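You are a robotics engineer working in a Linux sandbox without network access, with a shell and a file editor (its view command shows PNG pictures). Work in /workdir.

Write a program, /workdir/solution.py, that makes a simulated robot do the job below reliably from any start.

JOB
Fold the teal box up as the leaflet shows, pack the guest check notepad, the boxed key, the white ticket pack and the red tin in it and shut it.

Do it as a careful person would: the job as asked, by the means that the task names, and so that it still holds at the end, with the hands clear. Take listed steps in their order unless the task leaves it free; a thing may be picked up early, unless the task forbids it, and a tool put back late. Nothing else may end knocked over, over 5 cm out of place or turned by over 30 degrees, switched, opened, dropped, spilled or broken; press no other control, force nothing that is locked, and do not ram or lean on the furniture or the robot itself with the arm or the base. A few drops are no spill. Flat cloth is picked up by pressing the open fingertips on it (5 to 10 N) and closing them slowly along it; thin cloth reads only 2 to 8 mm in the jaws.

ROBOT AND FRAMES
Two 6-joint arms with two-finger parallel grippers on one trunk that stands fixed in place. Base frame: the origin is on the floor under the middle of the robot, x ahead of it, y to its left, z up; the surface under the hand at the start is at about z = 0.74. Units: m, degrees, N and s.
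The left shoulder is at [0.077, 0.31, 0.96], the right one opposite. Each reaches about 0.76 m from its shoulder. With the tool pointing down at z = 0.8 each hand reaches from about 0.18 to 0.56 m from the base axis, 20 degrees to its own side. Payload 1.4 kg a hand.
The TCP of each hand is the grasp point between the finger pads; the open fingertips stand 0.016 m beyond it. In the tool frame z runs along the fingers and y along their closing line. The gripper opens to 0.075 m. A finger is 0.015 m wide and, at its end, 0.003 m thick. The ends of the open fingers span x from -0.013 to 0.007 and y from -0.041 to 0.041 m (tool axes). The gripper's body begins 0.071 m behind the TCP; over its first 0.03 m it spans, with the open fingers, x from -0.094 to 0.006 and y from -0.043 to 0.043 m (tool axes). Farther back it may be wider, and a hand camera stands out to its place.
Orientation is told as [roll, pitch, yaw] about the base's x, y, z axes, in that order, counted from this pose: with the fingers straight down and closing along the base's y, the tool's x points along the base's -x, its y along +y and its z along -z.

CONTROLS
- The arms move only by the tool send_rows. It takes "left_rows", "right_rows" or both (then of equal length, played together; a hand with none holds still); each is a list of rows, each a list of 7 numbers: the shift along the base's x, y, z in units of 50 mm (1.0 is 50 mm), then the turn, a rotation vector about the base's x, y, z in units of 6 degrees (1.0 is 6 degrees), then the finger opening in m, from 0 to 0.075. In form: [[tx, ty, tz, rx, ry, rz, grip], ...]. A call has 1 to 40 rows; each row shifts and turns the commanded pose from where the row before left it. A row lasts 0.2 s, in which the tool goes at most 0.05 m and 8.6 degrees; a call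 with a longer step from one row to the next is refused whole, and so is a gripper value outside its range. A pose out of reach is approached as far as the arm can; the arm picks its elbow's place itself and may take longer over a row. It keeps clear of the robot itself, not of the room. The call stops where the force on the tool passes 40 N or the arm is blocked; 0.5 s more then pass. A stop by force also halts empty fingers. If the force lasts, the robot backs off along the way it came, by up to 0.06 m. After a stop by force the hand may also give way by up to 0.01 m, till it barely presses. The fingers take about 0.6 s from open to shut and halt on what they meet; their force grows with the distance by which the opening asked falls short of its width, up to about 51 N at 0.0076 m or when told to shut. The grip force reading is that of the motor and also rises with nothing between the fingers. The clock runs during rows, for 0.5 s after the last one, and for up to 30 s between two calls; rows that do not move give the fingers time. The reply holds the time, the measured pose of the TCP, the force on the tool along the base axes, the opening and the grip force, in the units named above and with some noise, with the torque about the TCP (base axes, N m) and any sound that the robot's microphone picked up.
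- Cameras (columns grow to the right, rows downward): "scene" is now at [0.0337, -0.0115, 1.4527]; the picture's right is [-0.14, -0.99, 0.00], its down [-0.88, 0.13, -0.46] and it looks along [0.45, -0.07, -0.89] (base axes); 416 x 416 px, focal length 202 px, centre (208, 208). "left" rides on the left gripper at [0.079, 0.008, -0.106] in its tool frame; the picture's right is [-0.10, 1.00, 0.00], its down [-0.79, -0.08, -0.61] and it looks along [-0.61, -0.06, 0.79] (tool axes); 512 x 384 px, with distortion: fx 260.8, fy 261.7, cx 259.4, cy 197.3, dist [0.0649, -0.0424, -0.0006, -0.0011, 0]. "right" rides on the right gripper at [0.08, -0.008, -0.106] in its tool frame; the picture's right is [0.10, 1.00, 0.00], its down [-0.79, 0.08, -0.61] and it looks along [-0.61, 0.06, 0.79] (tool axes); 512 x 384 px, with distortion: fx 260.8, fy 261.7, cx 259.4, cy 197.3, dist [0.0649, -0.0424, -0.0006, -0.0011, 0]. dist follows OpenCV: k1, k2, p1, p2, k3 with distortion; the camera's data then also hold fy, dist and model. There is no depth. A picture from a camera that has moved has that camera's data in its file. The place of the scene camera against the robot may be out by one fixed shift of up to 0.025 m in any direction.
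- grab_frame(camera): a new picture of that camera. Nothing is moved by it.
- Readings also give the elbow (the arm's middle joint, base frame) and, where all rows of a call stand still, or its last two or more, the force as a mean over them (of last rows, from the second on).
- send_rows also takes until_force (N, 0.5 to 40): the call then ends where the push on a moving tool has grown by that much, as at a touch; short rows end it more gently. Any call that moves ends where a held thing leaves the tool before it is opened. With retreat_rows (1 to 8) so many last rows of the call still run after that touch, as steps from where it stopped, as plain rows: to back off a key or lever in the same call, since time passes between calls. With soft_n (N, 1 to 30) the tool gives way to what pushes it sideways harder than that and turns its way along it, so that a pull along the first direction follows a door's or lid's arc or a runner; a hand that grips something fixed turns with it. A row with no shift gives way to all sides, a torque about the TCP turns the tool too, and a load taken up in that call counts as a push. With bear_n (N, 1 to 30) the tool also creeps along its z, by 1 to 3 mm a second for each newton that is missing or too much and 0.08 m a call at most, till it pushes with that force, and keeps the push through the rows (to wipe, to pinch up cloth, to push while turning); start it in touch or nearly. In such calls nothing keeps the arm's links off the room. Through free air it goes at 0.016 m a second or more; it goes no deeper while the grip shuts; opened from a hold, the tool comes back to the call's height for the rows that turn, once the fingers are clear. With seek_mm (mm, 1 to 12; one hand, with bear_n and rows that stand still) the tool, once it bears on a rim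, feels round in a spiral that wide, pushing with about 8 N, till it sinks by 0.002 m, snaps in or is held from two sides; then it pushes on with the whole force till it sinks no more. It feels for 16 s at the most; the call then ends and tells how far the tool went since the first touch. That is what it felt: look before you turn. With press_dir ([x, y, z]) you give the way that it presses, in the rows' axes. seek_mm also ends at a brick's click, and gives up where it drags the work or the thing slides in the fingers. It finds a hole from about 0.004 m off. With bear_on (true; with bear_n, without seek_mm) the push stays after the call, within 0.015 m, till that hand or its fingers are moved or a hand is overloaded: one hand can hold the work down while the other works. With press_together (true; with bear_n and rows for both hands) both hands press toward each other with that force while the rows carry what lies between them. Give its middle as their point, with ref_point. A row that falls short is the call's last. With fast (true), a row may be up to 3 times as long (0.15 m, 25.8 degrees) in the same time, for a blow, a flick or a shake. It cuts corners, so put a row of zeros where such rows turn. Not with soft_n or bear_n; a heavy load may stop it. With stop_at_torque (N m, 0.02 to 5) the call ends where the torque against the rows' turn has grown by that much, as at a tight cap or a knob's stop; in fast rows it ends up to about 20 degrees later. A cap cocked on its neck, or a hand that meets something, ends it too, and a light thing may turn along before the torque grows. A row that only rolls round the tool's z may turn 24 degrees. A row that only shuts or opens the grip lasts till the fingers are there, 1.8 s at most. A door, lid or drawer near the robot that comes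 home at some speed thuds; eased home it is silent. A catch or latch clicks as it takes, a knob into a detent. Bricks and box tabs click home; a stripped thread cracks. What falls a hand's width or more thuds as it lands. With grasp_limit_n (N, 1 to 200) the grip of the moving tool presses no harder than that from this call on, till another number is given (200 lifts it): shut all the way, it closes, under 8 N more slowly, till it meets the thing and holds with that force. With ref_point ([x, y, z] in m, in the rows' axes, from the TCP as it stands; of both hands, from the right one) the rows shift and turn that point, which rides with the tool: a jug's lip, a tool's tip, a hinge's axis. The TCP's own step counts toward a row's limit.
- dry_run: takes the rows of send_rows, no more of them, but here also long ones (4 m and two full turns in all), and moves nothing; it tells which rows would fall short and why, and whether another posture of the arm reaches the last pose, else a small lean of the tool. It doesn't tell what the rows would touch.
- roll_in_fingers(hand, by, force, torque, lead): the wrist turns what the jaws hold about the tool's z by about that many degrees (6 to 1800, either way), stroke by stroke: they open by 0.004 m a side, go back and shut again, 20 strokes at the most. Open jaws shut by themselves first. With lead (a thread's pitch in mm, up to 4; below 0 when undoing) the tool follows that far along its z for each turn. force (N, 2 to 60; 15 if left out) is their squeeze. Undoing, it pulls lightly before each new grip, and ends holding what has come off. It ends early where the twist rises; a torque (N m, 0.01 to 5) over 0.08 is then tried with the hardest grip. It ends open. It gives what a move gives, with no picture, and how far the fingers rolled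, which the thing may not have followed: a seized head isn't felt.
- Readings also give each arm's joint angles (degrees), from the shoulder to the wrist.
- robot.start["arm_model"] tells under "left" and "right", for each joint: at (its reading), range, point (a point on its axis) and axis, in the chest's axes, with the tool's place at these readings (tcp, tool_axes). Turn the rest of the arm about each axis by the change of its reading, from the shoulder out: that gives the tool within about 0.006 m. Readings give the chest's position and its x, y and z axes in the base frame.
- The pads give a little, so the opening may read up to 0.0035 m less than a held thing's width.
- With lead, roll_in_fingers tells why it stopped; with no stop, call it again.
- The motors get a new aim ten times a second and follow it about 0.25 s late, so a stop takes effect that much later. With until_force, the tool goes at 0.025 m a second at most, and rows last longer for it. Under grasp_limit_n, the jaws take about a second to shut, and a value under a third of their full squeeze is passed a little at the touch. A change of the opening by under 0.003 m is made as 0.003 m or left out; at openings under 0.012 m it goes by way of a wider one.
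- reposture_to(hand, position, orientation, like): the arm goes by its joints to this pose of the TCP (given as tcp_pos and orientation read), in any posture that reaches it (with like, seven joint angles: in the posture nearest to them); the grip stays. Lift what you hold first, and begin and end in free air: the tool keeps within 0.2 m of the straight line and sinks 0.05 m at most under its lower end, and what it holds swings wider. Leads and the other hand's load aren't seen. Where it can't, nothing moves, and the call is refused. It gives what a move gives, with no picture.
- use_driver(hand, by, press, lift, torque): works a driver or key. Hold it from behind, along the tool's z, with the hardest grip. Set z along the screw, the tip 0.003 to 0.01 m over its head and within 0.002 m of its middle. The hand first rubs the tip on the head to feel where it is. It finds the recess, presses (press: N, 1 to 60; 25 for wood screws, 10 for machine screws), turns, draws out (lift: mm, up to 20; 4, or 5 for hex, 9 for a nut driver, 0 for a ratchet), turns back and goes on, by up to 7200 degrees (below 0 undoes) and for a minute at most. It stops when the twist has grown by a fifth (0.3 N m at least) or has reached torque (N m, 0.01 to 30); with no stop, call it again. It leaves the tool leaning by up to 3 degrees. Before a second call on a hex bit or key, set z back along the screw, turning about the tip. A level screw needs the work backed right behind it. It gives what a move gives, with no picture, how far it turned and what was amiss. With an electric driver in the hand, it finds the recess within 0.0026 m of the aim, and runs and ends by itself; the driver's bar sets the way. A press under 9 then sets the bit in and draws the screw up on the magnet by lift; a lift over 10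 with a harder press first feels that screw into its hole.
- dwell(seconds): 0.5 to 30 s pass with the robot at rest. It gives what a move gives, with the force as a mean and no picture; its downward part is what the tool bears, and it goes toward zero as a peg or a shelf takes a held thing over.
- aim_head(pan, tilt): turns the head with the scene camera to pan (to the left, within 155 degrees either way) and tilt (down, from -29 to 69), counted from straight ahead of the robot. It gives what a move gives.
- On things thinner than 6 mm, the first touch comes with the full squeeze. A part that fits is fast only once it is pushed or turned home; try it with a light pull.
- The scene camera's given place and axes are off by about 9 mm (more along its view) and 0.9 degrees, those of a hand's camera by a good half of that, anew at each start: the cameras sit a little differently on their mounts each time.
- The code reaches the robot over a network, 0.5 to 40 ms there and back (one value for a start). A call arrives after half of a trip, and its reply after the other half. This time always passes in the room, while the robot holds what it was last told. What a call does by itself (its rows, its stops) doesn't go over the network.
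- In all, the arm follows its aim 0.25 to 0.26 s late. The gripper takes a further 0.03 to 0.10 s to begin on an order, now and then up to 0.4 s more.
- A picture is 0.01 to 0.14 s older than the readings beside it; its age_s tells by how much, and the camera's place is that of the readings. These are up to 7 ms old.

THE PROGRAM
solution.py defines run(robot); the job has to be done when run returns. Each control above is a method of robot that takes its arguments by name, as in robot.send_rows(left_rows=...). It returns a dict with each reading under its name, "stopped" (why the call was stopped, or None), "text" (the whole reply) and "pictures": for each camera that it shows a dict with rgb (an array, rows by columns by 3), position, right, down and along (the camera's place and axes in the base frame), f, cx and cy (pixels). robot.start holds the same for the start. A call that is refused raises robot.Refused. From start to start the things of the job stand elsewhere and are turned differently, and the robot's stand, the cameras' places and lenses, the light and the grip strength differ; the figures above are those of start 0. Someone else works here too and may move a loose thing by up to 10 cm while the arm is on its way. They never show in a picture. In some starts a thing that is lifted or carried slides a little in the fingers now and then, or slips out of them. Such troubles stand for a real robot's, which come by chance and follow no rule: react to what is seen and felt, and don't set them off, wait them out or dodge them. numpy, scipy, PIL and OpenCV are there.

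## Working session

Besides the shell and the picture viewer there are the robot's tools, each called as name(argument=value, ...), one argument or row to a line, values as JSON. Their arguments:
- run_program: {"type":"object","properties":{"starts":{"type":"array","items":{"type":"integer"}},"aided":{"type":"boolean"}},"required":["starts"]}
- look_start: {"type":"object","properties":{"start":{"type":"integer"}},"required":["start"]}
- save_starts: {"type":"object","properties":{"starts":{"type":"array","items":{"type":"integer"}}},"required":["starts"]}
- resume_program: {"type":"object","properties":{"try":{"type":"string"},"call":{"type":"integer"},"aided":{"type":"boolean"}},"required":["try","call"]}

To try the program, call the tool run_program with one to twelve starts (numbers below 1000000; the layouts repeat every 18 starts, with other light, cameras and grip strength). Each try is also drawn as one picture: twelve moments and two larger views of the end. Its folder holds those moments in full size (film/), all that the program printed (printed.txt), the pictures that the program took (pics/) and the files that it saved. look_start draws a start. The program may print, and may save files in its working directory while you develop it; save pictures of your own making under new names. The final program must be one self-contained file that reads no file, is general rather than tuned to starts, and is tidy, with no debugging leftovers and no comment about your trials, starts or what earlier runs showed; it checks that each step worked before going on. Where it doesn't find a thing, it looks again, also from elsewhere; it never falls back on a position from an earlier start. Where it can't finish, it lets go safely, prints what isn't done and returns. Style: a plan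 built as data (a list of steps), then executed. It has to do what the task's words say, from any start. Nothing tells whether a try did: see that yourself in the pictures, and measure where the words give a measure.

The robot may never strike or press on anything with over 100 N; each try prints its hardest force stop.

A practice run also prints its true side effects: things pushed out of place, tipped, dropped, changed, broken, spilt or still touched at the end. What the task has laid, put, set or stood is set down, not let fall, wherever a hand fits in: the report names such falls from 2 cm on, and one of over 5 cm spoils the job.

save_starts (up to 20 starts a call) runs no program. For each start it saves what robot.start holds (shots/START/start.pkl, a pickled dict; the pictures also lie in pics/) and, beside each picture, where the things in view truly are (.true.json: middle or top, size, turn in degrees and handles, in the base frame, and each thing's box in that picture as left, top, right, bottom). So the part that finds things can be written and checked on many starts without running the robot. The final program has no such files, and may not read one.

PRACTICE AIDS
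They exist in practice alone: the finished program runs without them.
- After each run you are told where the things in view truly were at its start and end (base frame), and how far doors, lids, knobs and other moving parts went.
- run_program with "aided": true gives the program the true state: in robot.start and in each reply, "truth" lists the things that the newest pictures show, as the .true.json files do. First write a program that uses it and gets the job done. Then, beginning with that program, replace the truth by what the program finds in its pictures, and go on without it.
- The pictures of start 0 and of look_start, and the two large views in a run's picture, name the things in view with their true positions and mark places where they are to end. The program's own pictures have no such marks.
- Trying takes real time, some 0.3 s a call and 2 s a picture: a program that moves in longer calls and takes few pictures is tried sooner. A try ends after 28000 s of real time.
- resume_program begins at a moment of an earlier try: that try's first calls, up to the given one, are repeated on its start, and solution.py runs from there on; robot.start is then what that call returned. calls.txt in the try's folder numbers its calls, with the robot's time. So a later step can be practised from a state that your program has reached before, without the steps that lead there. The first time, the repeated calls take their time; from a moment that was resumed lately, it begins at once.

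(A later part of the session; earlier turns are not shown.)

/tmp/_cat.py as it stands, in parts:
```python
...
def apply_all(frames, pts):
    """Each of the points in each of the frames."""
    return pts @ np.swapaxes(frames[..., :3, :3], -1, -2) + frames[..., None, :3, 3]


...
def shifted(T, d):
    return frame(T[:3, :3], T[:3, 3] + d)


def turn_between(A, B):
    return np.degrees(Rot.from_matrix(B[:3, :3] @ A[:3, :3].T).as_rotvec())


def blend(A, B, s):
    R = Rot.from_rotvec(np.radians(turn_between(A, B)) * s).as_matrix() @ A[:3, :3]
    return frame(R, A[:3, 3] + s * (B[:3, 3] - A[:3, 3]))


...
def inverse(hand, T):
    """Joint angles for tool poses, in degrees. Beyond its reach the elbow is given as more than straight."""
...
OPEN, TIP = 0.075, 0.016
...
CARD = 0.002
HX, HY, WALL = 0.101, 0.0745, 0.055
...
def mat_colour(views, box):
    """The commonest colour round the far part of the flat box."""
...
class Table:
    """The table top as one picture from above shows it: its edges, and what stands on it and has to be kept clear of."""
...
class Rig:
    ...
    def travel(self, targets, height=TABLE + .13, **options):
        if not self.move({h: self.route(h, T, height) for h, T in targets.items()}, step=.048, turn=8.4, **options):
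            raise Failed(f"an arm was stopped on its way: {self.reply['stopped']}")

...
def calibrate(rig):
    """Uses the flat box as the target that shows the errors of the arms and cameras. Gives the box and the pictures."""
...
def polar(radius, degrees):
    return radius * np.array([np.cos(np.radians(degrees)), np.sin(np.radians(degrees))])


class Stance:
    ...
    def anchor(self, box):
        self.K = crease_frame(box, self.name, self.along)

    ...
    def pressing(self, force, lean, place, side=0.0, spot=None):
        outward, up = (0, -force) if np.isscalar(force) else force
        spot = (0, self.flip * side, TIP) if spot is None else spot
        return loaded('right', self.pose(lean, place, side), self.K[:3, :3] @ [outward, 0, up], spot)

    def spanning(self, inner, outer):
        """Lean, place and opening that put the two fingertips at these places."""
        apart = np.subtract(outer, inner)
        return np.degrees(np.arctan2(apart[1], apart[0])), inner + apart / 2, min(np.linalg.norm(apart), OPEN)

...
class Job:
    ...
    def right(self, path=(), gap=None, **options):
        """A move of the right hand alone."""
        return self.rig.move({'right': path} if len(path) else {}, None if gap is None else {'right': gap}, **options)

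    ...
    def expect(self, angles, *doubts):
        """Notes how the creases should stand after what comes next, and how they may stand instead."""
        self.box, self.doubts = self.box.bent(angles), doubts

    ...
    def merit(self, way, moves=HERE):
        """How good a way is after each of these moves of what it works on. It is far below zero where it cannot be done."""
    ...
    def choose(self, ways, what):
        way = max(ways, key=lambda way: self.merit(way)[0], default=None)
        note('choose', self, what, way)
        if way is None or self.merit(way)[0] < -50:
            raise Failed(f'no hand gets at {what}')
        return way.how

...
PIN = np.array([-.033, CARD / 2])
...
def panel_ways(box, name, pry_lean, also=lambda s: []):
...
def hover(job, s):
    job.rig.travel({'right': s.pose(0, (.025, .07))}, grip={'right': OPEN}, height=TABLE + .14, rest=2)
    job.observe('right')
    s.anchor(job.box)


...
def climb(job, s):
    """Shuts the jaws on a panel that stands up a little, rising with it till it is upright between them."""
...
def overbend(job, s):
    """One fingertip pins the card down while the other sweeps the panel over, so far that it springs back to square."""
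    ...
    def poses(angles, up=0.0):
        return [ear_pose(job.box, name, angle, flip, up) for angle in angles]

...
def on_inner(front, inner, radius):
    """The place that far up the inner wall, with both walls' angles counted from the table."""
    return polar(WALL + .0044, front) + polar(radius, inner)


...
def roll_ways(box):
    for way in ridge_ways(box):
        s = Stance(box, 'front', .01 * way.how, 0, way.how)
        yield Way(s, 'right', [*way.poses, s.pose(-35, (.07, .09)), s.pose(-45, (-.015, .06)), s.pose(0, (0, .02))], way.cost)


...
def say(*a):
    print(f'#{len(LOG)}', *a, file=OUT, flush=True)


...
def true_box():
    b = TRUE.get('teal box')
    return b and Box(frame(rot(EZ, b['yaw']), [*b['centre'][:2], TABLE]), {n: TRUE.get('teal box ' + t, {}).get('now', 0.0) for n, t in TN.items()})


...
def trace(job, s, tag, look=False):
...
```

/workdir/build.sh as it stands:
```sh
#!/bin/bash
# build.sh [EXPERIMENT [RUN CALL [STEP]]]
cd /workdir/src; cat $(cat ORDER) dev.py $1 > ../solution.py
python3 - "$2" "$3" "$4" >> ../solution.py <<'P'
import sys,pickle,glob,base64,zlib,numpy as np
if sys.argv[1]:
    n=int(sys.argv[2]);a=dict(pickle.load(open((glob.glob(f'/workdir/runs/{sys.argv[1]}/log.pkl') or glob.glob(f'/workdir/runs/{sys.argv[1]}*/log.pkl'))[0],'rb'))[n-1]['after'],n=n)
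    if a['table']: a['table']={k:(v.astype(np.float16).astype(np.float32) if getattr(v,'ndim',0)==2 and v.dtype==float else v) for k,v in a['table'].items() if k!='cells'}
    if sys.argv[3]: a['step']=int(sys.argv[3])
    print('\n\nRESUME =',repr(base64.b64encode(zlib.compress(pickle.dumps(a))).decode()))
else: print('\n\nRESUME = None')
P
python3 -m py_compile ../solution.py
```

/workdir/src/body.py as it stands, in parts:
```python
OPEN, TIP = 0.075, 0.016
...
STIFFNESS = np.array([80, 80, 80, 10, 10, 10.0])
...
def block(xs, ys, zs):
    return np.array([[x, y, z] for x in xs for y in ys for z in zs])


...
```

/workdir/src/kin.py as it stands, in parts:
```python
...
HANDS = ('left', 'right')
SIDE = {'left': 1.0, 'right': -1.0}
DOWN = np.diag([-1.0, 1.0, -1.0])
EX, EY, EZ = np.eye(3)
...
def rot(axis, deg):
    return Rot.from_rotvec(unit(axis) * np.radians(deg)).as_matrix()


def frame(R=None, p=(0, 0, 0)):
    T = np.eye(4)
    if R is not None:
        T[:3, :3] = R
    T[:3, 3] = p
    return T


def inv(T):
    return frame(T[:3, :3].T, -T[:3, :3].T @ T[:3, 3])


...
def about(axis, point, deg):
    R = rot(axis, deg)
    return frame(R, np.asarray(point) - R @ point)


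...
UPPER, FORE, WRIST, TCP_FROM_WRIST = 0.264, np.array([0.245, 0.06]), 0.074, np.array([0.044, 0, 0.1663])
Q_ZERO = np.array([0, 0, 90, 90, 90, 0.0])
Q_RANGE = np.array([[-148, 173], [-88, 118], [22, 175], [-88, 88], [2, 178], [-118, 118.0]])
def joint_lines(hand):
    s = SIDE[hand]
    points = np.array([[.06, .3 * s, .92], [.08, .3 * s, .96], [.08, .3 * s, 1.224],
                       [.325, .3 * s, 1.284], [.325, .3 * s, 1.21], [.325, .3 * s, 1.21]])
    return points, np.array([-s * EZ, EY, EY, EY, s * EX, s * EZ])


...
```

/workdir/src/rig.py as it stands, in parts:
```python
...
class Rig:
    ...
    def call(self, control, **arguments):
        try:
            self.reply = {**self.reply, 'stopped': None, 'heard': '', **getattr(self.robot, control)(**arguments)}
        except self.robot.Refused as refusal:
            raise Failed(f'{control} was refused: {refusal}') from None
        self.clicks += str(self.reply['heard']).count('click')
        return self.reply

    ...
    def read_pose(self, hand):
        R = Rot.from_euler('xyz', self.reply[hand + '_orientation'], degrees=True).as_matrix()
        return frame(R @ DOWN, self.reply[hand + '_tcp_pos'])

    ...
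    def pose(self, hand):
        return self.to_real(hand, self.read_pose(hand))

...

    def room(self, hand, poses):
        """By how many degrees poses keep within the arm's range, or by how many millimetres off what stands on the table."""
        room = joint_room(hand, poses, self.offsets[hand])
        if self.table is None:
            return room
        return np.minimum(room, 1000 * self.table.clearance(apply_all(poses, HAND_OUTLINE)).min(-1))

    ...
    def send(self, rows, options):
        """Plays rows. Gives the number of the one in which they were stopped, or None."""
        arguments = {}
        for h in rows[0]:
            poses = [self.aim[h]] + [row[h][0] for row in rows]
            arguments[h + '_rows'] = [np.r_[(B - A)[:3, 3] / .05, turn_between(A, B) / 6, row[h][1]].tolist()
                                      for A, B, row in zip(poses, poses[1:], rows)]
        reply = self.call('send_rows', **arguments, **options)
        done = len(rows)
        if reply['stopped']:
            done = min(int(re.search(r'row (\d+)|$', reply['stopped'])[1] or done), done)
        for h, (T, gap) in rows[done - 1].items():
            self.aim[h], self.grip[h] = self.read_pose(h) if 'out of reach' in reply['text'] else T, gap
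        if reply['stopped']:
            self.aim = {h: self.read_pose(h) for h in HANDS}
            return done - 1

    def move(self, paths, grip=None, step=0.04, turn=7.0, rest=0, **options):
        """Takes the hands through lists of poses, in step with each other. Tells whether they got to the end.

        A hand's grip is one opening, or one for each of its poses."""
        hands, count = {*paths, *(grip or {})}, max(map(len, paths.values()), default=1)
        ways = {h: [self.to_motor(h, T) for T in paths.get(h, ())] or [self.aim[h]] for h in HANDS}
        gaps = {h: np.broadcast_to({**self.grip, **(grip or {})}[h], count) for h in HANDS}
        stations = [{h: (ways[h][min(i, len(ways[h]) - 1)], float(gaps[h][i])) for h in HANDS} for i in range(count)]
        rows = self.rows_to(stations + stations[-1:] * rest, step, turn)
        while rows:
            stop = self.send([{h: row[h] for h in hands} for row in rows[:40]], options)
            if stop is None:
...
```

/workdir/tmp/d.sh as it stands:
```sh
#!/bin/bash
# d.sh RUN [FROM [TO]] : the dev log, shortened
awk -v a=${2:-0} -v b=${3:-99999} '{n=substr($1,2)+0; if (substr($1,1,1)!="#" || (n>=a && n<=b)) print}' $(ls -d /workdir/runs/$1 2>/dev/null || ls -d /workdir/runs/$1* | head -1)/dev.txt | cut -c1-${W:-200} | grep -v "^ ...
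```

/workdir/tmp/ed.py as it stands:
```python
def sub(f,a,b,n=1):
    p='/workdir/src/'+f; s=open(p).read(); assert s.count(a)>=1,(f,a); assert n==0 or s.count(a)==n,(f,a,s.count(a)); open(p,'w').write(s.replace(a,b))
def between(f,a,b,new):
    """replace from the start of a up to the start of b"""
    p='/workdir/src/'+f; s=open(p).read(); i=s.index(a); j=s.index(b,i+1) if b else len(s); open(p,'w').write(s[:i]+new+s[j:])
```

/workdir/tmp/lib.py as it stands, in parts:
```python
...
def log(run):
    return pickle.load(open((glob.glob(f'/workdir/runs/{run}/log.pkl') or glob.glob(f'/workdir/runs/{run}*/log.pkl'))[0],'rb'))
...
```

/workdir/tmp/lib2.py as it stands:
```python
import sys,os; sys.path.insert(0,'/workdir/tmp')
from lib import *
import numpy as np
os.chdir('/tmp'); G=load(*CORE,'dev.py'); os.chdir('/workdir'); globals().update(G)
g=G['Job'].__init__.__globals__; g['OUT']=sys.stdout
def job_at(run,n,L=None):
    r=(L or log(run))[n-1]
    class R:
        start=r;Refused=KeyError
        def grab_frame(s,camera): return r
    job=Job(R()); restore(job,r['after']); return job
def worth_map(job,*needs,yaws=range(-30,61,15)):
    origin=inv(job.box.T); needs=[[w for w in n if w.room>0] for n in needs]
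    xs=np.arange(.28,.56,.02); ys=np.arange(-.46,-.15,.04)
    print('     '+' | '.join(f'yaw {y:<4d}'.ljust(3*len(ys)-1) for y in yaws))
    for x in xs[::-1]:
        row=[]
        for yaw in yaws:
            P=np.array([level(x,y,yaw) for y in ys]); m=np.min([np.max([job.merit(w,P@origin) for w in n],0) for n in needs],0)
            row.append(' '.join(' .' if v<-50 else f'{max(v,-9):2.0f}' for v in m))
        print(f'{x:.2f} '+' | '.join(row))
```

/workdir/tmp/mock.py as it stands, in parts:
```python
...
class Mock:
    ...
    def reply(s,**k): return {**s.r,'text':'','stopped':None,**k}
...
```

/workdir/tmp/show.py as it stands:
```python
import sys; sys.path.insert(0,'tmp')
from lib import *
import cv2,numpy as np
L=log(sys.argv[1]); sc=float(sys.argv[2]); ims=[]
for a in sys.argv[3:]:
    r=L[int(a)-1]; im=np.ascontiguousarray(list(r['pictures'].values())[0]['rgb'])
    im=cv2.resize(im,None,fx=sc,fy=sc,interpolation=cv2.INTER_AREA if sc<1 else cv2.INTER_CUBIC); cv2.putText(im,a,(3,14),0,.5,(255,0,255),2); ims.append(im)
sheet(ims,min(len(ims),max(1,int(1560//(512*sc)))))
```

```bash
cd /workdir/tmp; cat > q.py <<'P'
from dry import *
M=np.diag([1,-1,1,1.])
def mir(h,T): return T if h=='right' else M@T@M
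B=np.array([blend(mir(h,A),mir(h,Bq),.5) for h,A,Bq in bound if np.linalg.norm((A-Bq)[:3,3])<.01])
q=inverse('right',B); B=B[(B[:,2,3]<.95)&(q[:,3]>-65)&(q[:,3]<65)]
F=np.array([mir(h,T) for h,T in free])
def dist(T,b):
    S=b[4:].reshape(-1,3); S=np.vstack([S,S*(1,-1,1)])
    x,y,z=np.moveaxis(apply_all(T,S),-1,0)
    return np.minimum(np.maximum(x-b[0],z-b[1]),np.maximum(np.hypot(x-.06,y+.3)-b[2],z-b[3])).min(-1)
x0=np.r_[.175,.89,.09,1.03, .1,.02,-.125, 0,.035,0, -.09,.04,-.07, .005,.05,-.06, -.07,.02,-.19]
x=x0
for k in range(2):
    Fs=F[np.argsort(dist(F,x))[:4000]]
    x=least_squares(lambda x:np.r_[dist(B,x),.5*np.minimum(dist(Fs,x),0),(x-x0)*.3],x,loss='soft_l1',f_scale=.004,max_nfev=30).x
print(x[:4],x[4:].reshape(-1,3)); r=dist(B,x); print(np.percentile(r,[1,5,25,50,75,90,95,99])*1000)
lo=B[:,2,3]<.81; print(np.percentile(r[lo],[1,5,25,50,75,90,95,99])*1000)
q=inverse('right',B)
for k in np.argsort(-r)[:8]: print(round(r[k]*1000),q[k].round(),B[k,:3,3])
P
python3 q.py
```

```text
[0.172 0.875 0.069 1.009] [[ 0.084  0.    -0.122]
 [-0.005  0.043 -0.016]
 [-0.086  0.054 -0.059]
 [-0.001  0.055 -0.061]
 [-0.041  0.018 -0.171]]
[-28.434 -12.292  -2.339   1.182   5.701  10.387  13.839  17.552]
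[-30.805 -14.446  -2.552   0.571   4.668   9.64   12.881  16.472]
35 [  59.   43.  146.  -62.   89. -108.] [0.312 0.04  0.77 ]
24 [-43. -16. 139.  64.  81.  14.] [ 0.166 -0.349  0.9  ]
24 [ 41. -15. 138.  65.  85.  15.] [ 0.128 -0.204  0.9  ]
22 [ 67. -56. 167.  17.  86.  25.] [ 0.119 -0.089  0.9  ]
21 [ 76. -30. 144.  60.  86. -40.] [ 0.107 -0.18   0.9  ]
20 [  38.  -10.  152.   21.   56. -102.] [ 0.219 -0.1    0.84 ]
18 [ 11.  30. 131.  53.  89.  14.] [ 0.178 -0.264  0.8  ]
18 [-32. -18. 140.  65.  86. -18.] [ 0.152 -0.362  0.9  ]
```

```bash
cd /workdir; cp -r src old/src6; cat tmp/ed.py; cat > tmp/e1.py <<'P'
from ed import *
between('kin.py','def joint_lines','def inverse','''def joint_lines(hand):
    s = SIDE[hand]
    points = np.array([[.06, .3 * s, .92], [.08, .3 * s, .96], [.08, .3 * s, 1.224],
                       [.325, .3 * s, 1.284], [.325, .3 * s, 1.21], [.325, .3 * s, 1.21]])
    return points, np.array([-s * EZ, EY, EY, EY, s * EX, s * EZ])


def link_frames(hand, q):
    T, out = np.eye(4), []
    for p, a, d in zip(*joint_lines(hand), np.asarray(q) - Q_ZERO):
        T = T @ about(a, p, d)
        out.append(T)
    return out


def forward(hand, q):
    """Tool poses for joint angles."""
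    s = SIDE[hand]
    pan, upper, bend, wrist, roll, spin = np.moveaxis(np.radians(q - Q_ZERO), -1, 0)
    pan, fore, pitch = -s * pan, upper + bend, upper + bend + wrist
    r = .02 + UPPER * np.sin(upper) + FORE[0] * np.cos(fore) + FORE[1] * np.sin(fore) - WRIST * np.sin(pitch)
    z = .96 + UPPER * np.cos(upper) - FORE[0] * np.sin(fore) + FORE[1] * np.cos(fore) - WRIST * np.cos(pitch)
    T = np.zeros((*np.shape(r), 4, 4)) + frame(DOWN)
    for (i, j), angle in (((0, 1), s * spin), ((1, 2), s * roll), ((2, 0), pitch), ((0, 1), pan)):
        cos, sin = np.cos(angle)[..., None], np.sin(angle)[..., None]
        T[..., i, :], T[..., j, :] = cos * T[..., i, :] - sin * T[..., j, :], sin * T[..., i, :] + cos * T[..., j, :]
    T[..., :3, 3] = np.stack([.06 + r * np.cos(pan), .3 * s + r * np.sin(pan), z], -1) + T[..., :3, :3] @ TCP_FROM_WRIST
    return T


''')
between('body.py','def loaded','def hand_parts','''def block(xs, ys, zs):
    return np.array([[x, y, z] for x in xs for y in ys for z in zs])


def loaded(hand, T, force, spot=(0, 0, TIP)):
    """The pose to ask for so that the soft arm, standing at T, presses there with a spot of its hand."""
    q = inverse(hand, T)
    nudged = apply_all(forward(hand, q + np.vstack([np.zeros(6), .01 * np.eye(6)])), np.array([spot]))[:, 0]
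    give = np.degrees((nudged[1:] - nudged[0]) @ force / np.radians(.01) / STIFFNESS)
    depth = np.linalg.norm((nudged[1:] - nudged[0]).T @ give / .01)
    return forward(hand, q + give / max(1, abs(give).max() / 11, depth / .08)) @ inv(forward(hand, q)) @ T


HAND_EXTREMES = np.vstack([[.084, 0, -.122], block((-.005,), (-.043, .043), (-.016,)),
                           block((-.086, 0), (-.055, .055), (-.06,)), block((-.041,), (-.018, .018), (-.171,))])


def off_trunk(hand, T):
    """By how many millimetres the hand keeps off the beam that carries the arms, and off its own shoulder."""
    x, y, z = np.moveaxis(apply_all(T, HAND_EXTREMES), -1, 0)
    return 1000 * np.minimum(np.maximum(x - .182, z - .887), np.maximum(np.hypot(x - .06, y - .3 * SIDE[hand]) - .088, z - 1.03)).min(-1)


def joint_room(hand, T, offsets=0.0, spare=0.0):
    """By how many degrees poses keep within the arm's limits, or by how many millimetres beyond a spare off the robot itself."""
    q = inverse(hand, T) - offsets
    limits = np.minimum(q - Q_RANGE[:, 0], Q_RANGE[:, 1] - q).min(-1)
    return np.min([limits, 77 - q[..., 0], 62 - abs(q[..., 3]), off_trunk(hand, forward(hand, q)) - spare], 0)


''')
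P
cd tmp; python3 e1.py; cat > q.py <<'P'
from lib2 import *
import time
rng=np.random.default_rng(0)
for h in HANDS:
    q=rng.uniform(-60,60,(5,6))+[0,30,120,0,90,0]
    print(max(abs(forward(h,x)-link_frames(h,x)[-1]@frame(DOWN,[.281,.3*SIDE[h],1.0437])).max() for x in q), abs(forward(h,q)[2]-forward(h,q[2])).max())
T=frame(rot(EY,20)@DOWN,[.5,-.25,.76]); print(loaded('right',T,-15*EZ)-T)
q=rng.uniform(-60,60,(800000,6)); t=time.time(); T=forward('left',q); print(time.time()-t); t=time.time(); joint_room('left',T); print(time.time()-t)
# J4 values actually used so far
for run in ('059','060_start8'):
    Q=np.array([r['right_joint angles'][4] for r in log(run) if 'right_joint angles' in r]); print(Q.min(),Q.max())
P
python3 q.py
```

```text
def sub(f,a,b,n=1):
    p='/workdir/src/'+f; s=open(p).read(); assert s.count(a)>=1,(f,a); assert n==0 or s.count(a)==n,(f,a,s.count(a)); open(p,'w').write(s.replace(a,b))
def between(f,a,b,new):
    """replace from the start of a up to the start of b"""
    p='/workdir/src/'+f; s=open(p).read(); i=s.index(a); j=s.index(b,i+1) if b else len(s); open(p,'w').write(s[:i]+new+s[j:])
4.440892098500626e-16 0.0
5.551115123125783e-16 0.0
[[-0.03  -0.004  0.097  0.035]
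 [-0.003 -0.    -0.004  0.   ]
 [-0.097 -0.004 -0.03  -0.047]
 [ 0.     0.     0.     0.   ]]
1.1134636402130127
1.8210697174072266
-63.6 82.3
-26.2 87.0
```

```bash
cd /workdir/tmp; cat > e1.py <<'P'
from ed import *
sub('body.py','62 - abs(q[..., 3])','197 - q[..., 2] - abs(q[..., 3])')
sub('rig.py','''        for h, (T, gap) in rows[done - 1].items():
            self.aim[h], self.grip[h] = self.read_pose(h) if 'out of reach' in reply['text'] else T, gap
        if reply['stopped']:
            self.aim = {h: self.read_pose(h) for h in HANDS}
            return done - 1
''','''        for h, (T, gap) in rows[done - 1].items():
            self.aim[h], self.grip[h] = T, gap
        if reply['stopped']:
            self.aim = {h: self.read_pose(h) for h in HANDS}
        for h in rows[0]:
            if reply['stopped'] or f'{h} hand out of reach' in reply['text']:
                self.take_up(h, self.read_pose(h))
        self.reply['stopped'] = reply['stopped']
        return done - 1 if reply['stopped'] else None

    def take_up(self, hand, T):
        """Rows only tell changes, and after a stop it is not known what they start from: this sets the hand's aim outright."""
        self.aim[hand] = T
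        with contextlib.suppress(Failed):
            self.call('reposture_to', hand=hand, position=T[:3, 3].tolist(), like=self.reply[hand + '_joint angles'],
                      orientation=Rot.from_matrix(T[:3, :3] @ DOWN).as_euler('xyz', degrees=True).tolist())
''')
sub('rig.py','''    def room(self, hand, poses):''','''    def room(self, hand, poses, spare=0.0):''')
sub('rig.py','joint_room(hand, poses, self.offsets[hand])','joint_room(hand, poses, self.offsets[hand], spare)')
P
python3 e1.py; cd ..; cat > src/e_a.py <<'P'


def main(job):
    rig = job.rig
    s = job.choose(panel_ways(job.box, 'side+', 30), 'side')
    s.anchor(job.box)
    overbend(job, s)
    say('err', (rig.read_pose('right') - rig.aim['right'])[:3, 3] * 1000)
    # provoke stops
    for force in (30, 45):
        T = s.pose(30, PIN, -.02)
        job.right([shifted(T, .03 * EZ)], .04)
        job.right([shifted(T, [0, 0, -.14]) @ frame(rot(EX, 15))], step=.02)
        say('stopped', rig.reply['stopped'], rig.force('right'), rig.reply['clock'])
        job.right([shifted(T, .05 * EZ)], rest=2)
        say('err', (rig.read_pose('right') - rig.aim['right'])[:3, 3] * 1000, turn_between(rig.aim['right'], rig.read_pose('right')))
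P
./build.sh e_a.py 060_start3 257
```

```text
(no output)
```

resume_program(
  try="060_start3",
  call=257,
)

```text
start 3: the program ran to its end; ended at 421 s after 16 calls; force stops 2, the hardest at 40 N; side effects: none; picture: runs/063_start3/film.png
truly, at the start (base frame, m): teal box middle [0.401, -0.252, 0.741], turned 6.0 degrees; guest check notepad middle [0.553, 0.141, 0.748], turned -83.0 degrees; teal box inside top [0.401, -0.251, 0.742], turned 6.0 degrees; boxed key middle [0.367, 0.183, 0.748], turned -108.0 degrees; white ticket pack middle [0.571, 0.24, 0.748], turned 32.0 degrees; red tin middle [0.51, 0.055, 0.748], turned -13.0 degrees; teal box left lid wing middle [0.26, -0.062, 0.741], turned to 0.0 degrees (shut 90.0, open 0.0); teal box left back ear middle [0.262, -0.165, 0.741], turned to 0.0 degrees (shut 90.0, open 0.0); teal box lid middle [0.379, -0.052, 0.741], turned to 0.0 degrees (shut 90.0, open 0.0); teal box back wall middle [0.39, -0.15, 0.741], turned to -0.0 degrees (shut 90.0, open 0.0); teal box lid flap middle [0.369, 0.042, 0.741], turned to -0.0 degrees (shut 90.0, open 0.0); teal box left side middle [0.273, -0.266, 0.741], turned to 0.0 degrees (shut 90.0, open 0.0); teal box right lid wing middle [0.497, -0.036, 0.741], turned to 0.0 degrees (shut 90.0, open 0.0); teal box right back ear middle [0.517, -0.137, 0.741], turned to 0.0 degrees (shut 90.0, open 0.0); teal box right side middle [0.529, -0.238, 0.741], turned to 0.0 degrees (shut 90.0, open 0.0); teal box left front ear middle [0.284, -0.367, 0.741], turned to -0.0 degrees (shut 90.0, open 0.0)
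truly, at the end (base frame, m): teal box middle [0.425, -0.238, 0.741], turned 11.0 degrees; guest check notepad middle [0.553, 0.141, 0.748], turned -83.0 degrees; teal box inside top [0.425, -0.237, 0.742], turned 11.0 degrees; boxed key middle [0.367, 0.183, 0.748], turned -108.0 degrees; white ticket pack middle [0.571, 0.24, 0.748], turned 32.0 degrees; red tin middle [0.497, 0.202, 0.748], turned 137.0 degrees; teal box right side middle [0.53, -0.218, 0.768], turned to 79.2 degrees (shut 90.0, open 0.0); teal box front wall middle [0.444, -0.339, 0.741], turned to 0.1 degrees (shut 90.0, open 0.0); teal box right front ear middle [0.549, -0.318, 0.768], turned to -0.9 degrees (shut 90.0, open 0.0); teal box back wall middle [0.406, -0.138, 0.741], turned to 0.0 degrees (shut 90.0, open 0.0); teal box right back ear middle [0.511, -0.118, 0.768], turned to -1.0 degrees (shut 90.0, open 0.0); teal box left side middle [0.32, -0.258, 0.768], turned to 77.7 degrees (shut 90.0, open 0.0); teal box wall top middle [0.45, -0.368, 0.741], turned to -0.0 degrees (shut 90.0, open 0.0); teal box left front ear middle [0.339, -0.358, 0.768], turned to -0.9 degrees (shut 90.0, open 0.0); teal box inner wall middle [0.455, -0.397, 0.741], turned to -0.0 degrees (shut 90.0, open 0.0); teal box lid middle [0.388, -0.041, 0.741], turned to -0.0 degrees (shut 90.0, open 0.0)
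truly, parts that move: teal box left lid wing turns from 90 (shut) to 0 (open) degrees: 0 at the start, 0 to 0.2 on the way, 0.1 at the end; teal box left back ear turns from 90 (shut) to 0 (open) degrees: 0 at the start, -3.9 to 0.3 on the way, -1 at the end; teal box lid turns from 90 (shut) to 0 (open) degrees: 0 at the start, -0.1 to 0 on the way, -0 at the end; teal box back wall turns from 90 (shut) to 0 (open) degrees: -0 at the start, -0 to 0.2 on the way, 0 at the end; teal box lid flap turns from 90 (shut) to 0 (open) degrees: -0 at the start, -0 to -0 on the way, 0 at the end; teal box left side turns from 90 (shut) to 0 (open) degrees: 0 at the start, 0 to 139.8 on the way, 77.7 at the end; teal box right lid wing turns from 90 (shut) to 0 (open) degrees: 0 at the start, 0 to 0.1 on the way, 0.1 at the end; teal box right back ear turns from 90 (shut) to 0 (open) degrees: 0 at the start, -3.2 to 0.3 on the way, -1 at the end
```

```bash
cd /workdir; W=220 tmp/d.sh 063; tail -14 runs/063*/calls.txt
```

```text
#257  choose side right side+ along 0.000 slant 0 flip 1 cost 0.0 room 30 merit 12.0
#260    side+ pinned [-33   1  42   0] lean -1.0 gap 75.0 0.2 F [ 0  0 14] 0.46 
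#263    side+ swept [-31   0 -18  10] lean 38.5 gap 16.4 1.5 F [ 2  0 10] -0.12 side-:79 side+:66 (0.385,-0.241,10)
#265 err [-2.249 -0.498 -3.349]
#267   ! stop ['main', 'run', '<module>'] stopped in row 6 (right hand): the force on the tool passed its limit at 40 N (the readings are from after the []
#268 stopped stopped in row 6 (right hand): the force on the tool passed its limit at 40 N (the readings are from after the stop); the commanded pose is now the measured one [0.  1.  1.2] 415.6
#269 err [ 1.659  0.328 -0.784] [ 0.204 -0.049  0.026]
#271   ! stop ['main', 'run', '<module>'] stopped in row 5 (right hand): the force on the tool passed its limit at 40 N (the readings are from after the []
#272 stopped stopped in row 5 (right hand): the force on the tool passed its limit at 40 N (the readings are from after the stop); the commanded pose is now the measured one [ 0.8 -0.6 -0.1] 419.9
#273 err [ 2.759 -0.772 -0.384] [ 0.379 -0.422  0.132]
#273 END t=421 2, the hardest at 40 N
260 395.7 s send_rows
261 399.1 s send_rows
262 407.6 s dwell
263 407.6 s grab_frame
264 409.6 s send_rows
265 411.9 s send_rows
266 413.4 s send_rows
267 414.9 s send_rows
268 415.6 s reposture_to
269 416.9 s send_rows
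270 417.6 s send_rows
271 419.1 s send_rows
272 419.9 s reposture_to
273 421.2 s send_rows
```

```bash
cd /workdir; cat > src/e_a.py <<'P'


def main(job):
    s = job.choose(roll_ways(job.box), 'the front wall')
    front, inner, gap = job.box.angles['front'], sum(job.box.angles[n] for n in ('front', 'top', 'inner')), .045

    def pushing(share, clear):
        f, w = front + share * (88 - front), inner + share * (148 - inner)
        return s.pose(-35, on_inner(f, w, .030) + polar(clear, w - 90), -gap / 2)

    job.rig.travel({'right': shifted(pushing(0, .018), .02 * EZ)}, grip={'right': gap})
    job.right([pushing(0, .018)], step=.025)
    job.right([pushing(share, .004) for share in np.linspace(0, 1, 5)], step=.012, rest=1)
    trace(job, s, 'up', True)
    for angle, radius, force in ((160, .033, 1), (180, .036, 2), (200, .039, 3), (220, .042, 5), (235, .044, 6), (250, .045, 6), (260, .046, 5), (270, .047, 4)):
        tip = np.array([-.002, WALL + .003]) + polar(radius, angle) + polar(.002, angle - 90)
        lean, place, gap = s.spanning(tip, (.0015, min(.046, tip[1])))
        job.right([s.pressing((-1, -force), lean, place)], gap if angle < 270 else 0, step=.01, rest=1, grasp_limit_n=200)
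        trace(job, s, f'{angle} {(tip * 1000).round()}', True)
        if angle == 220:
            job.rig.call('grab_frame', camera='left')
            job.rig.call('grab_frame', camera='scene')
            break
P
./build.sh e_a.py 060_start1 413
```

```text
(no output)
```

resume_program(
  try="060_start1",
  call=413,
  aided=true,
)

```text
start 1: the program ran to its end; ended at 654 s after 14 calls; force stops 0; side effects: order box inner is still touched; order box lid is still touched; picture: runs/064_start1/film.png
truly, at the start (base frame, m): teal box middle [0.343, -0.285, 0.741], turned 16.0 degrees; guest check notepad middle [0.361, 0.087, 0.749], turned -176.0 degrees; teal box inside top [0.342, -0.284, 0.742], turned 16.0 degrees; boxed key middle [0.237, 0.056, 0.75], turned -81.0 degrees; white ticket pack middle [0.497, 0.046, 0.748], turned 26.0 degrees; red tin middle [0.491, -0.046, 0.748], turned -142.0 degrees; teal box lid flap middle [0.26, -0.001, 0.741], turned to -0.0 degrees (shut 90.0, open 0.0); teal box right lid wing middle [0.4, -0.055, 0.741], turned to 0.0 degrees (shut 90.0, open 0.0); teal box back wall middle [0.314, -0.187, 0.741], turned to -0.0 degrees (shut 90.0, open 0.0); teal box lid middle [0.287, -0.092, 0.741], turned to -0.0 degrees (shut 90.0, open 0.0); teal box left back ear middle [0.191, -0.223, 0.741], turned to 0.0 degrees (shut 90.0, open 0.0); teal box left lid wing middle [0.171, -0.122, 0.741], turned to 0.0 degrees (shut 90.0, open 0.0); teal box right back ear middle [0.437, -0.152, 0.741], turned to 0.0 degrees (shut 90.0, open 0.0); teal box left side middle [0.219, -0.321, 0.741], turned to -0.0 degrees (shut 90.0, open 0.0); teal box right side middle [0.466, -0.249, 0.741],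 turned to 0.0 degrees (shut 90.0, open 0.0); teal box front wall middle [0.371, -0.383, 0.741], turned to -0.0 degrees (shut 90.0, open 0.0)
truly, at the end (base frame, m): teal box middle [0.381, -0.276, 0.741], turned 5.0 degrees; guest check notepad middle [0.361, 0.142, 0.748], turned -89.0 degrees; teal box inside top [0.381, -0.275, 0.742], turned 5.0 degrees; boxed key middle [0.305, 0.076, 0.749], turned -36.0 degrees; white ticket pack middle [0.497, 0.046, 0.748], turned 26.0 degrees; red tin middle [0.531, -0.159, 0.748], turned -171.0 degrees; teal box inner wall middle [0.385, -0.321, 0.801], turned to 78.7 degrees (shut 90.0, open 0.0); teal box wall top middle [0.388, -0.348, 0.798], turned to 8.1 degrees (shut 90.0, open 0.0); teal box lid flap middle [0.353, 0.018, 0.741], turned to 0.1 degrees (shut 90.0, open 0.0); teal box front wall middle [0.388, -0.35, 0.769], turned to 91.8 degrees (shut 90.0, open 0.0); teal box lid middle [0.362, -0.076, 0.741], turned to -0.1 degrees (shut 90.0, open 0.0); teal box left front ear middle [0.311, -0.351, 0.772], turned to 99.1 degrees (shut 90.0, open 0.0); teal box right front ear middle [0.464, -0.336, 0.772], turned to 99.1 degrees (shut 90.0, open 0.0); teal box left lid wing middle [0.244, -0.084, 0.741], turned to 0.2 degrees (shut 90.0, open 0.0); teal box left side middle [0.276, -0.286, 0.768], turned to 81.0 degrees (shut 90.0, open 0.0); teal box right side middle [0.486, -0.266, 0.768], turned to 81.0 degrees (shut 90.0, open 0.0)
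truly, parts that move: teal box lid flap turns from 90 (shut) to 0 (open) degrees: -0 at the start, -0.1 to 0.1 on the way, 0.1 at the end; teal box right lid wing turns from 90 (shut) to 0 (open) degrees: 0 at the start, 0 to 0.2 on the way, 0.2 at the end; teal box back wall turns from 90 (shut) to 0 (open) degrees: -0 at the start, -0.4 to 1.5 on the way, -0 at the end; teal box lid turns from 90 (shut) to 0 (open) degrees: -0 at the start, -0.2 to 0.2 on the way, -0.1 at the end; teal box left back ear turns from 90 (shut) to 0 (open) degrees: 0 at the start, -0.1 to 139.7 on the way, 82.5 at the end; teal box left lid wing turns from 90 (shut) to 0 (open) degrees: 0 at the start, 0 to 0.2 on the way, 0.2 at the end; teal box right back ear turns from 90 (shut) to 0 (open) degrees: 0 at the start, -1.3 to 139 on the way, 81.9 at the end; teal box left side turns from 90 (shut) to 0 (open) degrees: -0 at the start, -0 to 134.2 on the way, 81 at the end
```

```bash
cd /workdir; W=220 tmp/d.sh 064; python3 tmp/show.py 064 0.75 417 419 421 423 425 426
```

```text
#413  choose the front wall right front along -0.010 slant 0 flip -1 cost 0.0 room 99 merit 7.1
#417    front up [-21  77  15  52] lean -35.2 gap 44.9 0.0 F [1 0 1] 0.01 front:88 top:4 inner:51 side-:77 front ear-:91 side+:79 front ear+:90 (0.375,-0.278,5)
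#419    front 160 [-32.  71.] [-34  72   0  47] lean -36.7 gap 41.8 0.0 F [2 0 0] 0.00 front:92 inner:61 side-:79 front ear-:97 side+:79 front ear+:97 (0.375,-0.278,5)
#421    front 180 [-38.  60.] [-35  67   5  53] lean -19.7 gap 41.7 0.0 F [ 4 -1  4] 0.09 front:92 inner:66 side-:79 front ear-:98 side+:79 front ear+:98 (0.375,-0.278,5)
#423    front 200 [-39.  47.] [-35  63   6  63] lean -0.4 gap 41.7 0.0 F [ 3  0 11] 0.20 front:92 inner:73 side-:80 front ear-:99 side+:80 front ear+:99 (0.375,-0.278,5)
#425    front 220 [-35.  33.] [-35  59   1  58] lean -0.5 gap 36.4 0.1 F [ 3 -1 18] 0.34 front:92 inner:79 side-:81 front ear-:99 side+:81 front ear+:99 (0.375,-0.278,5)
#427 END t=654 3
```

View /workdir/tmp/a.png

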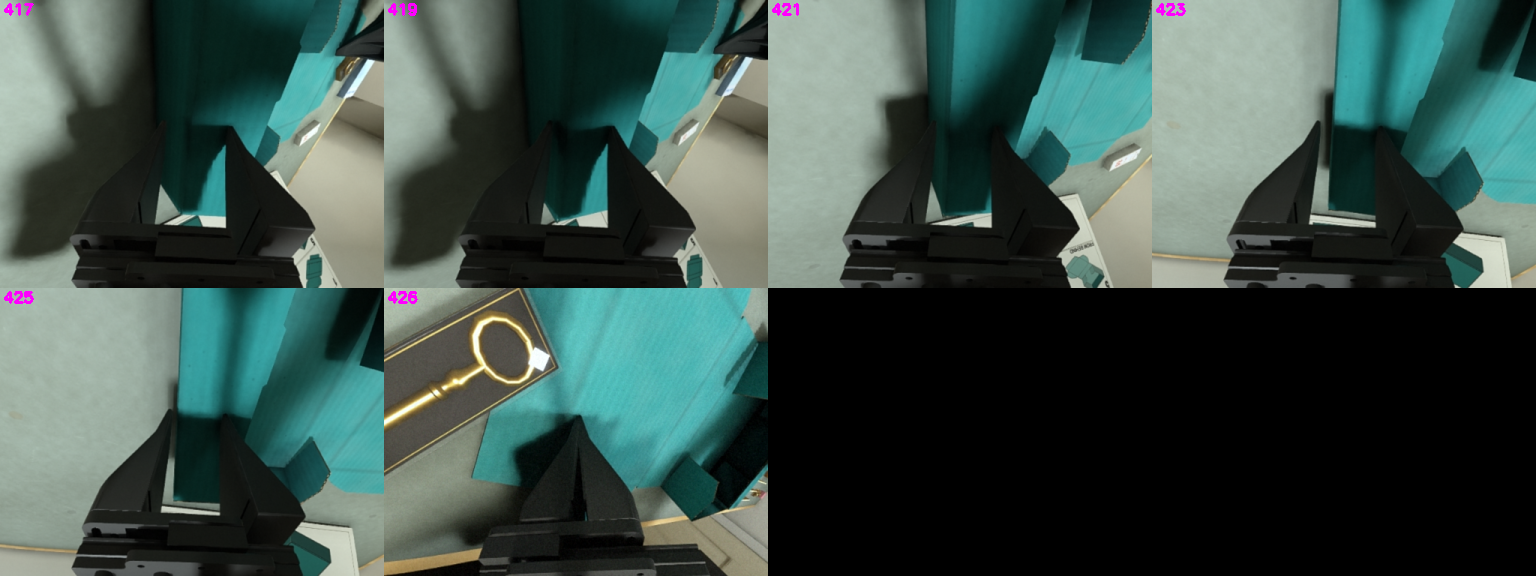

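```bash
cd /workdir; cat > src/e_a.py <<'P'


def plant(job, s, x, wide, force, side):
    """Sets the inner fingertip down at a place and presses. The card goes along with whatever the fingertip does after that."""
    rig, aim = job.rig, x
    for _ in range(3):
        job.right([s.pose(-1.5, (aim, .012), -wide / 2)], wide)
        job.right([s.pose(-1.5, (aim, .003), -wide / 2)], step=.006, rest=1)
        landed = s.tip(rig, -wide / 2)[0]
        if abs(landed - x) < .003:
            break
        aim -= .8 * (landed - x)
    job.right([s.pressing(f, -1.5, (aim, CARD / 2), -wide / 2, (0, s.flip * side, TIP)) for f in (3, force)], step=.025, rest=1)
    return aim, landed


def pry2(job, s, most, variant):
    rig = job.rig
    inside = min(.015, OPEN - s.length - .006)
    wide = min(OPEN, s.length + inside + .008)
    aim, landed = plant(job, s, -inside, wide, 20, -wide / 4)
    trace(job, s, f'planted {landed * 1000:.0f}')
    job.right(gap=0, grasp_limit_n=10, rest=3)
    trace(job, s, 'closed')
    gap = rig.gap('right')
    place = (s.tip(rig, -gap / 2)[0], CARD / 2)
    if variant == 0:
        stages = ((13, [-1]), (12, range(2, 19, 4)), (11, range(22, most + 1, 4)))
    elif variant == 1:
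        stages = ((13, [-1, 6, 13, 20, 27, most]),)
    else:
        stages = ((13, [-1, 3, 6]), (12, [9, 12]), (13, [15, 18]), (12, [21, 24]), (13, [27, most]))
    text = ''
    for limit, leans in stages:
        job.right([s.pressing((-3 * (variant == 2), -22), lean, place, -gap / 2) for lean in leans], grasp_limit_n=limit, turn=8.4)
        text += f" | {s.lean(rig):.0f} {s.tip(rig, -rig.gap('right') / 2)[0] * 1000:.0f} {rig.gap('right') * 1000:.1f} {rig.reply['right_grip_force']:.0f}"
    trace(job, s, f'V{variant}' + text, True)
    easing = [s.pressing(force, share * most, place, -OPEN / 2) for force, share in ((10, .8), (5, .6), (2, .4), (0, .2))]
    job.right(easing + [s.pose(0, (-inside, z), -OPEN / 2) for z in (.01, .06)], OPEN, rest=1)


def main(job):
    job.box, views = calibrate(job.rig)
    job.mats = {camera: mat_colour(views[camera], job.box) for camera in views}
    job.rig.table = Table(views['scene'][-1], job.mats['scene'], job.box)
    job.rig.table.clearance = lambda P: np.ones(P.shape[:-1])
    k = int(abs(job.box.T[0, 3]) * 100)
    for name in ('inner', 'flap', 'wing+', 'wing-', 'side+', 'side-'):
        way = max(panel_ways(job.box, name, 30), key=lambda w: job.merit(w)[0] - 100 * (off_trunk('right', w.poses[0]) < 40))
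        if job.merit(way)[0] < -5 or off_trunk('right', way.poses[0]) < 40:
            continue
        s, k = way.how, k + 1
        try:
            for n in range(2):
                hover(job, s)
                pry2(job, s, 30, k % 3)
                job.rig.call('grab_frame', camera='right')
                a = true_box().angles
                say(f'RESULT {name} V{k % 3} pry{n} slant {s.slant} set {a[name]:.0f}', f"top {a['top']:.0f}" if name == 'inner' else '')
                job.expect({name: a[name]})
            hover(job, s)
            job.expect({name: 16})
            say('RESULT climb', name, climb(job, s))
            job.right([s.pose(0, (.01, .07))], .04, rest=2)
            job.rig.call('grab_frame', camera='right')
            job.expect({name: true_box().angles[name]})
        except Failed as e:
            say('FAILED', e)
P
./build.sh e_a.py
```

```text
(no output)
```

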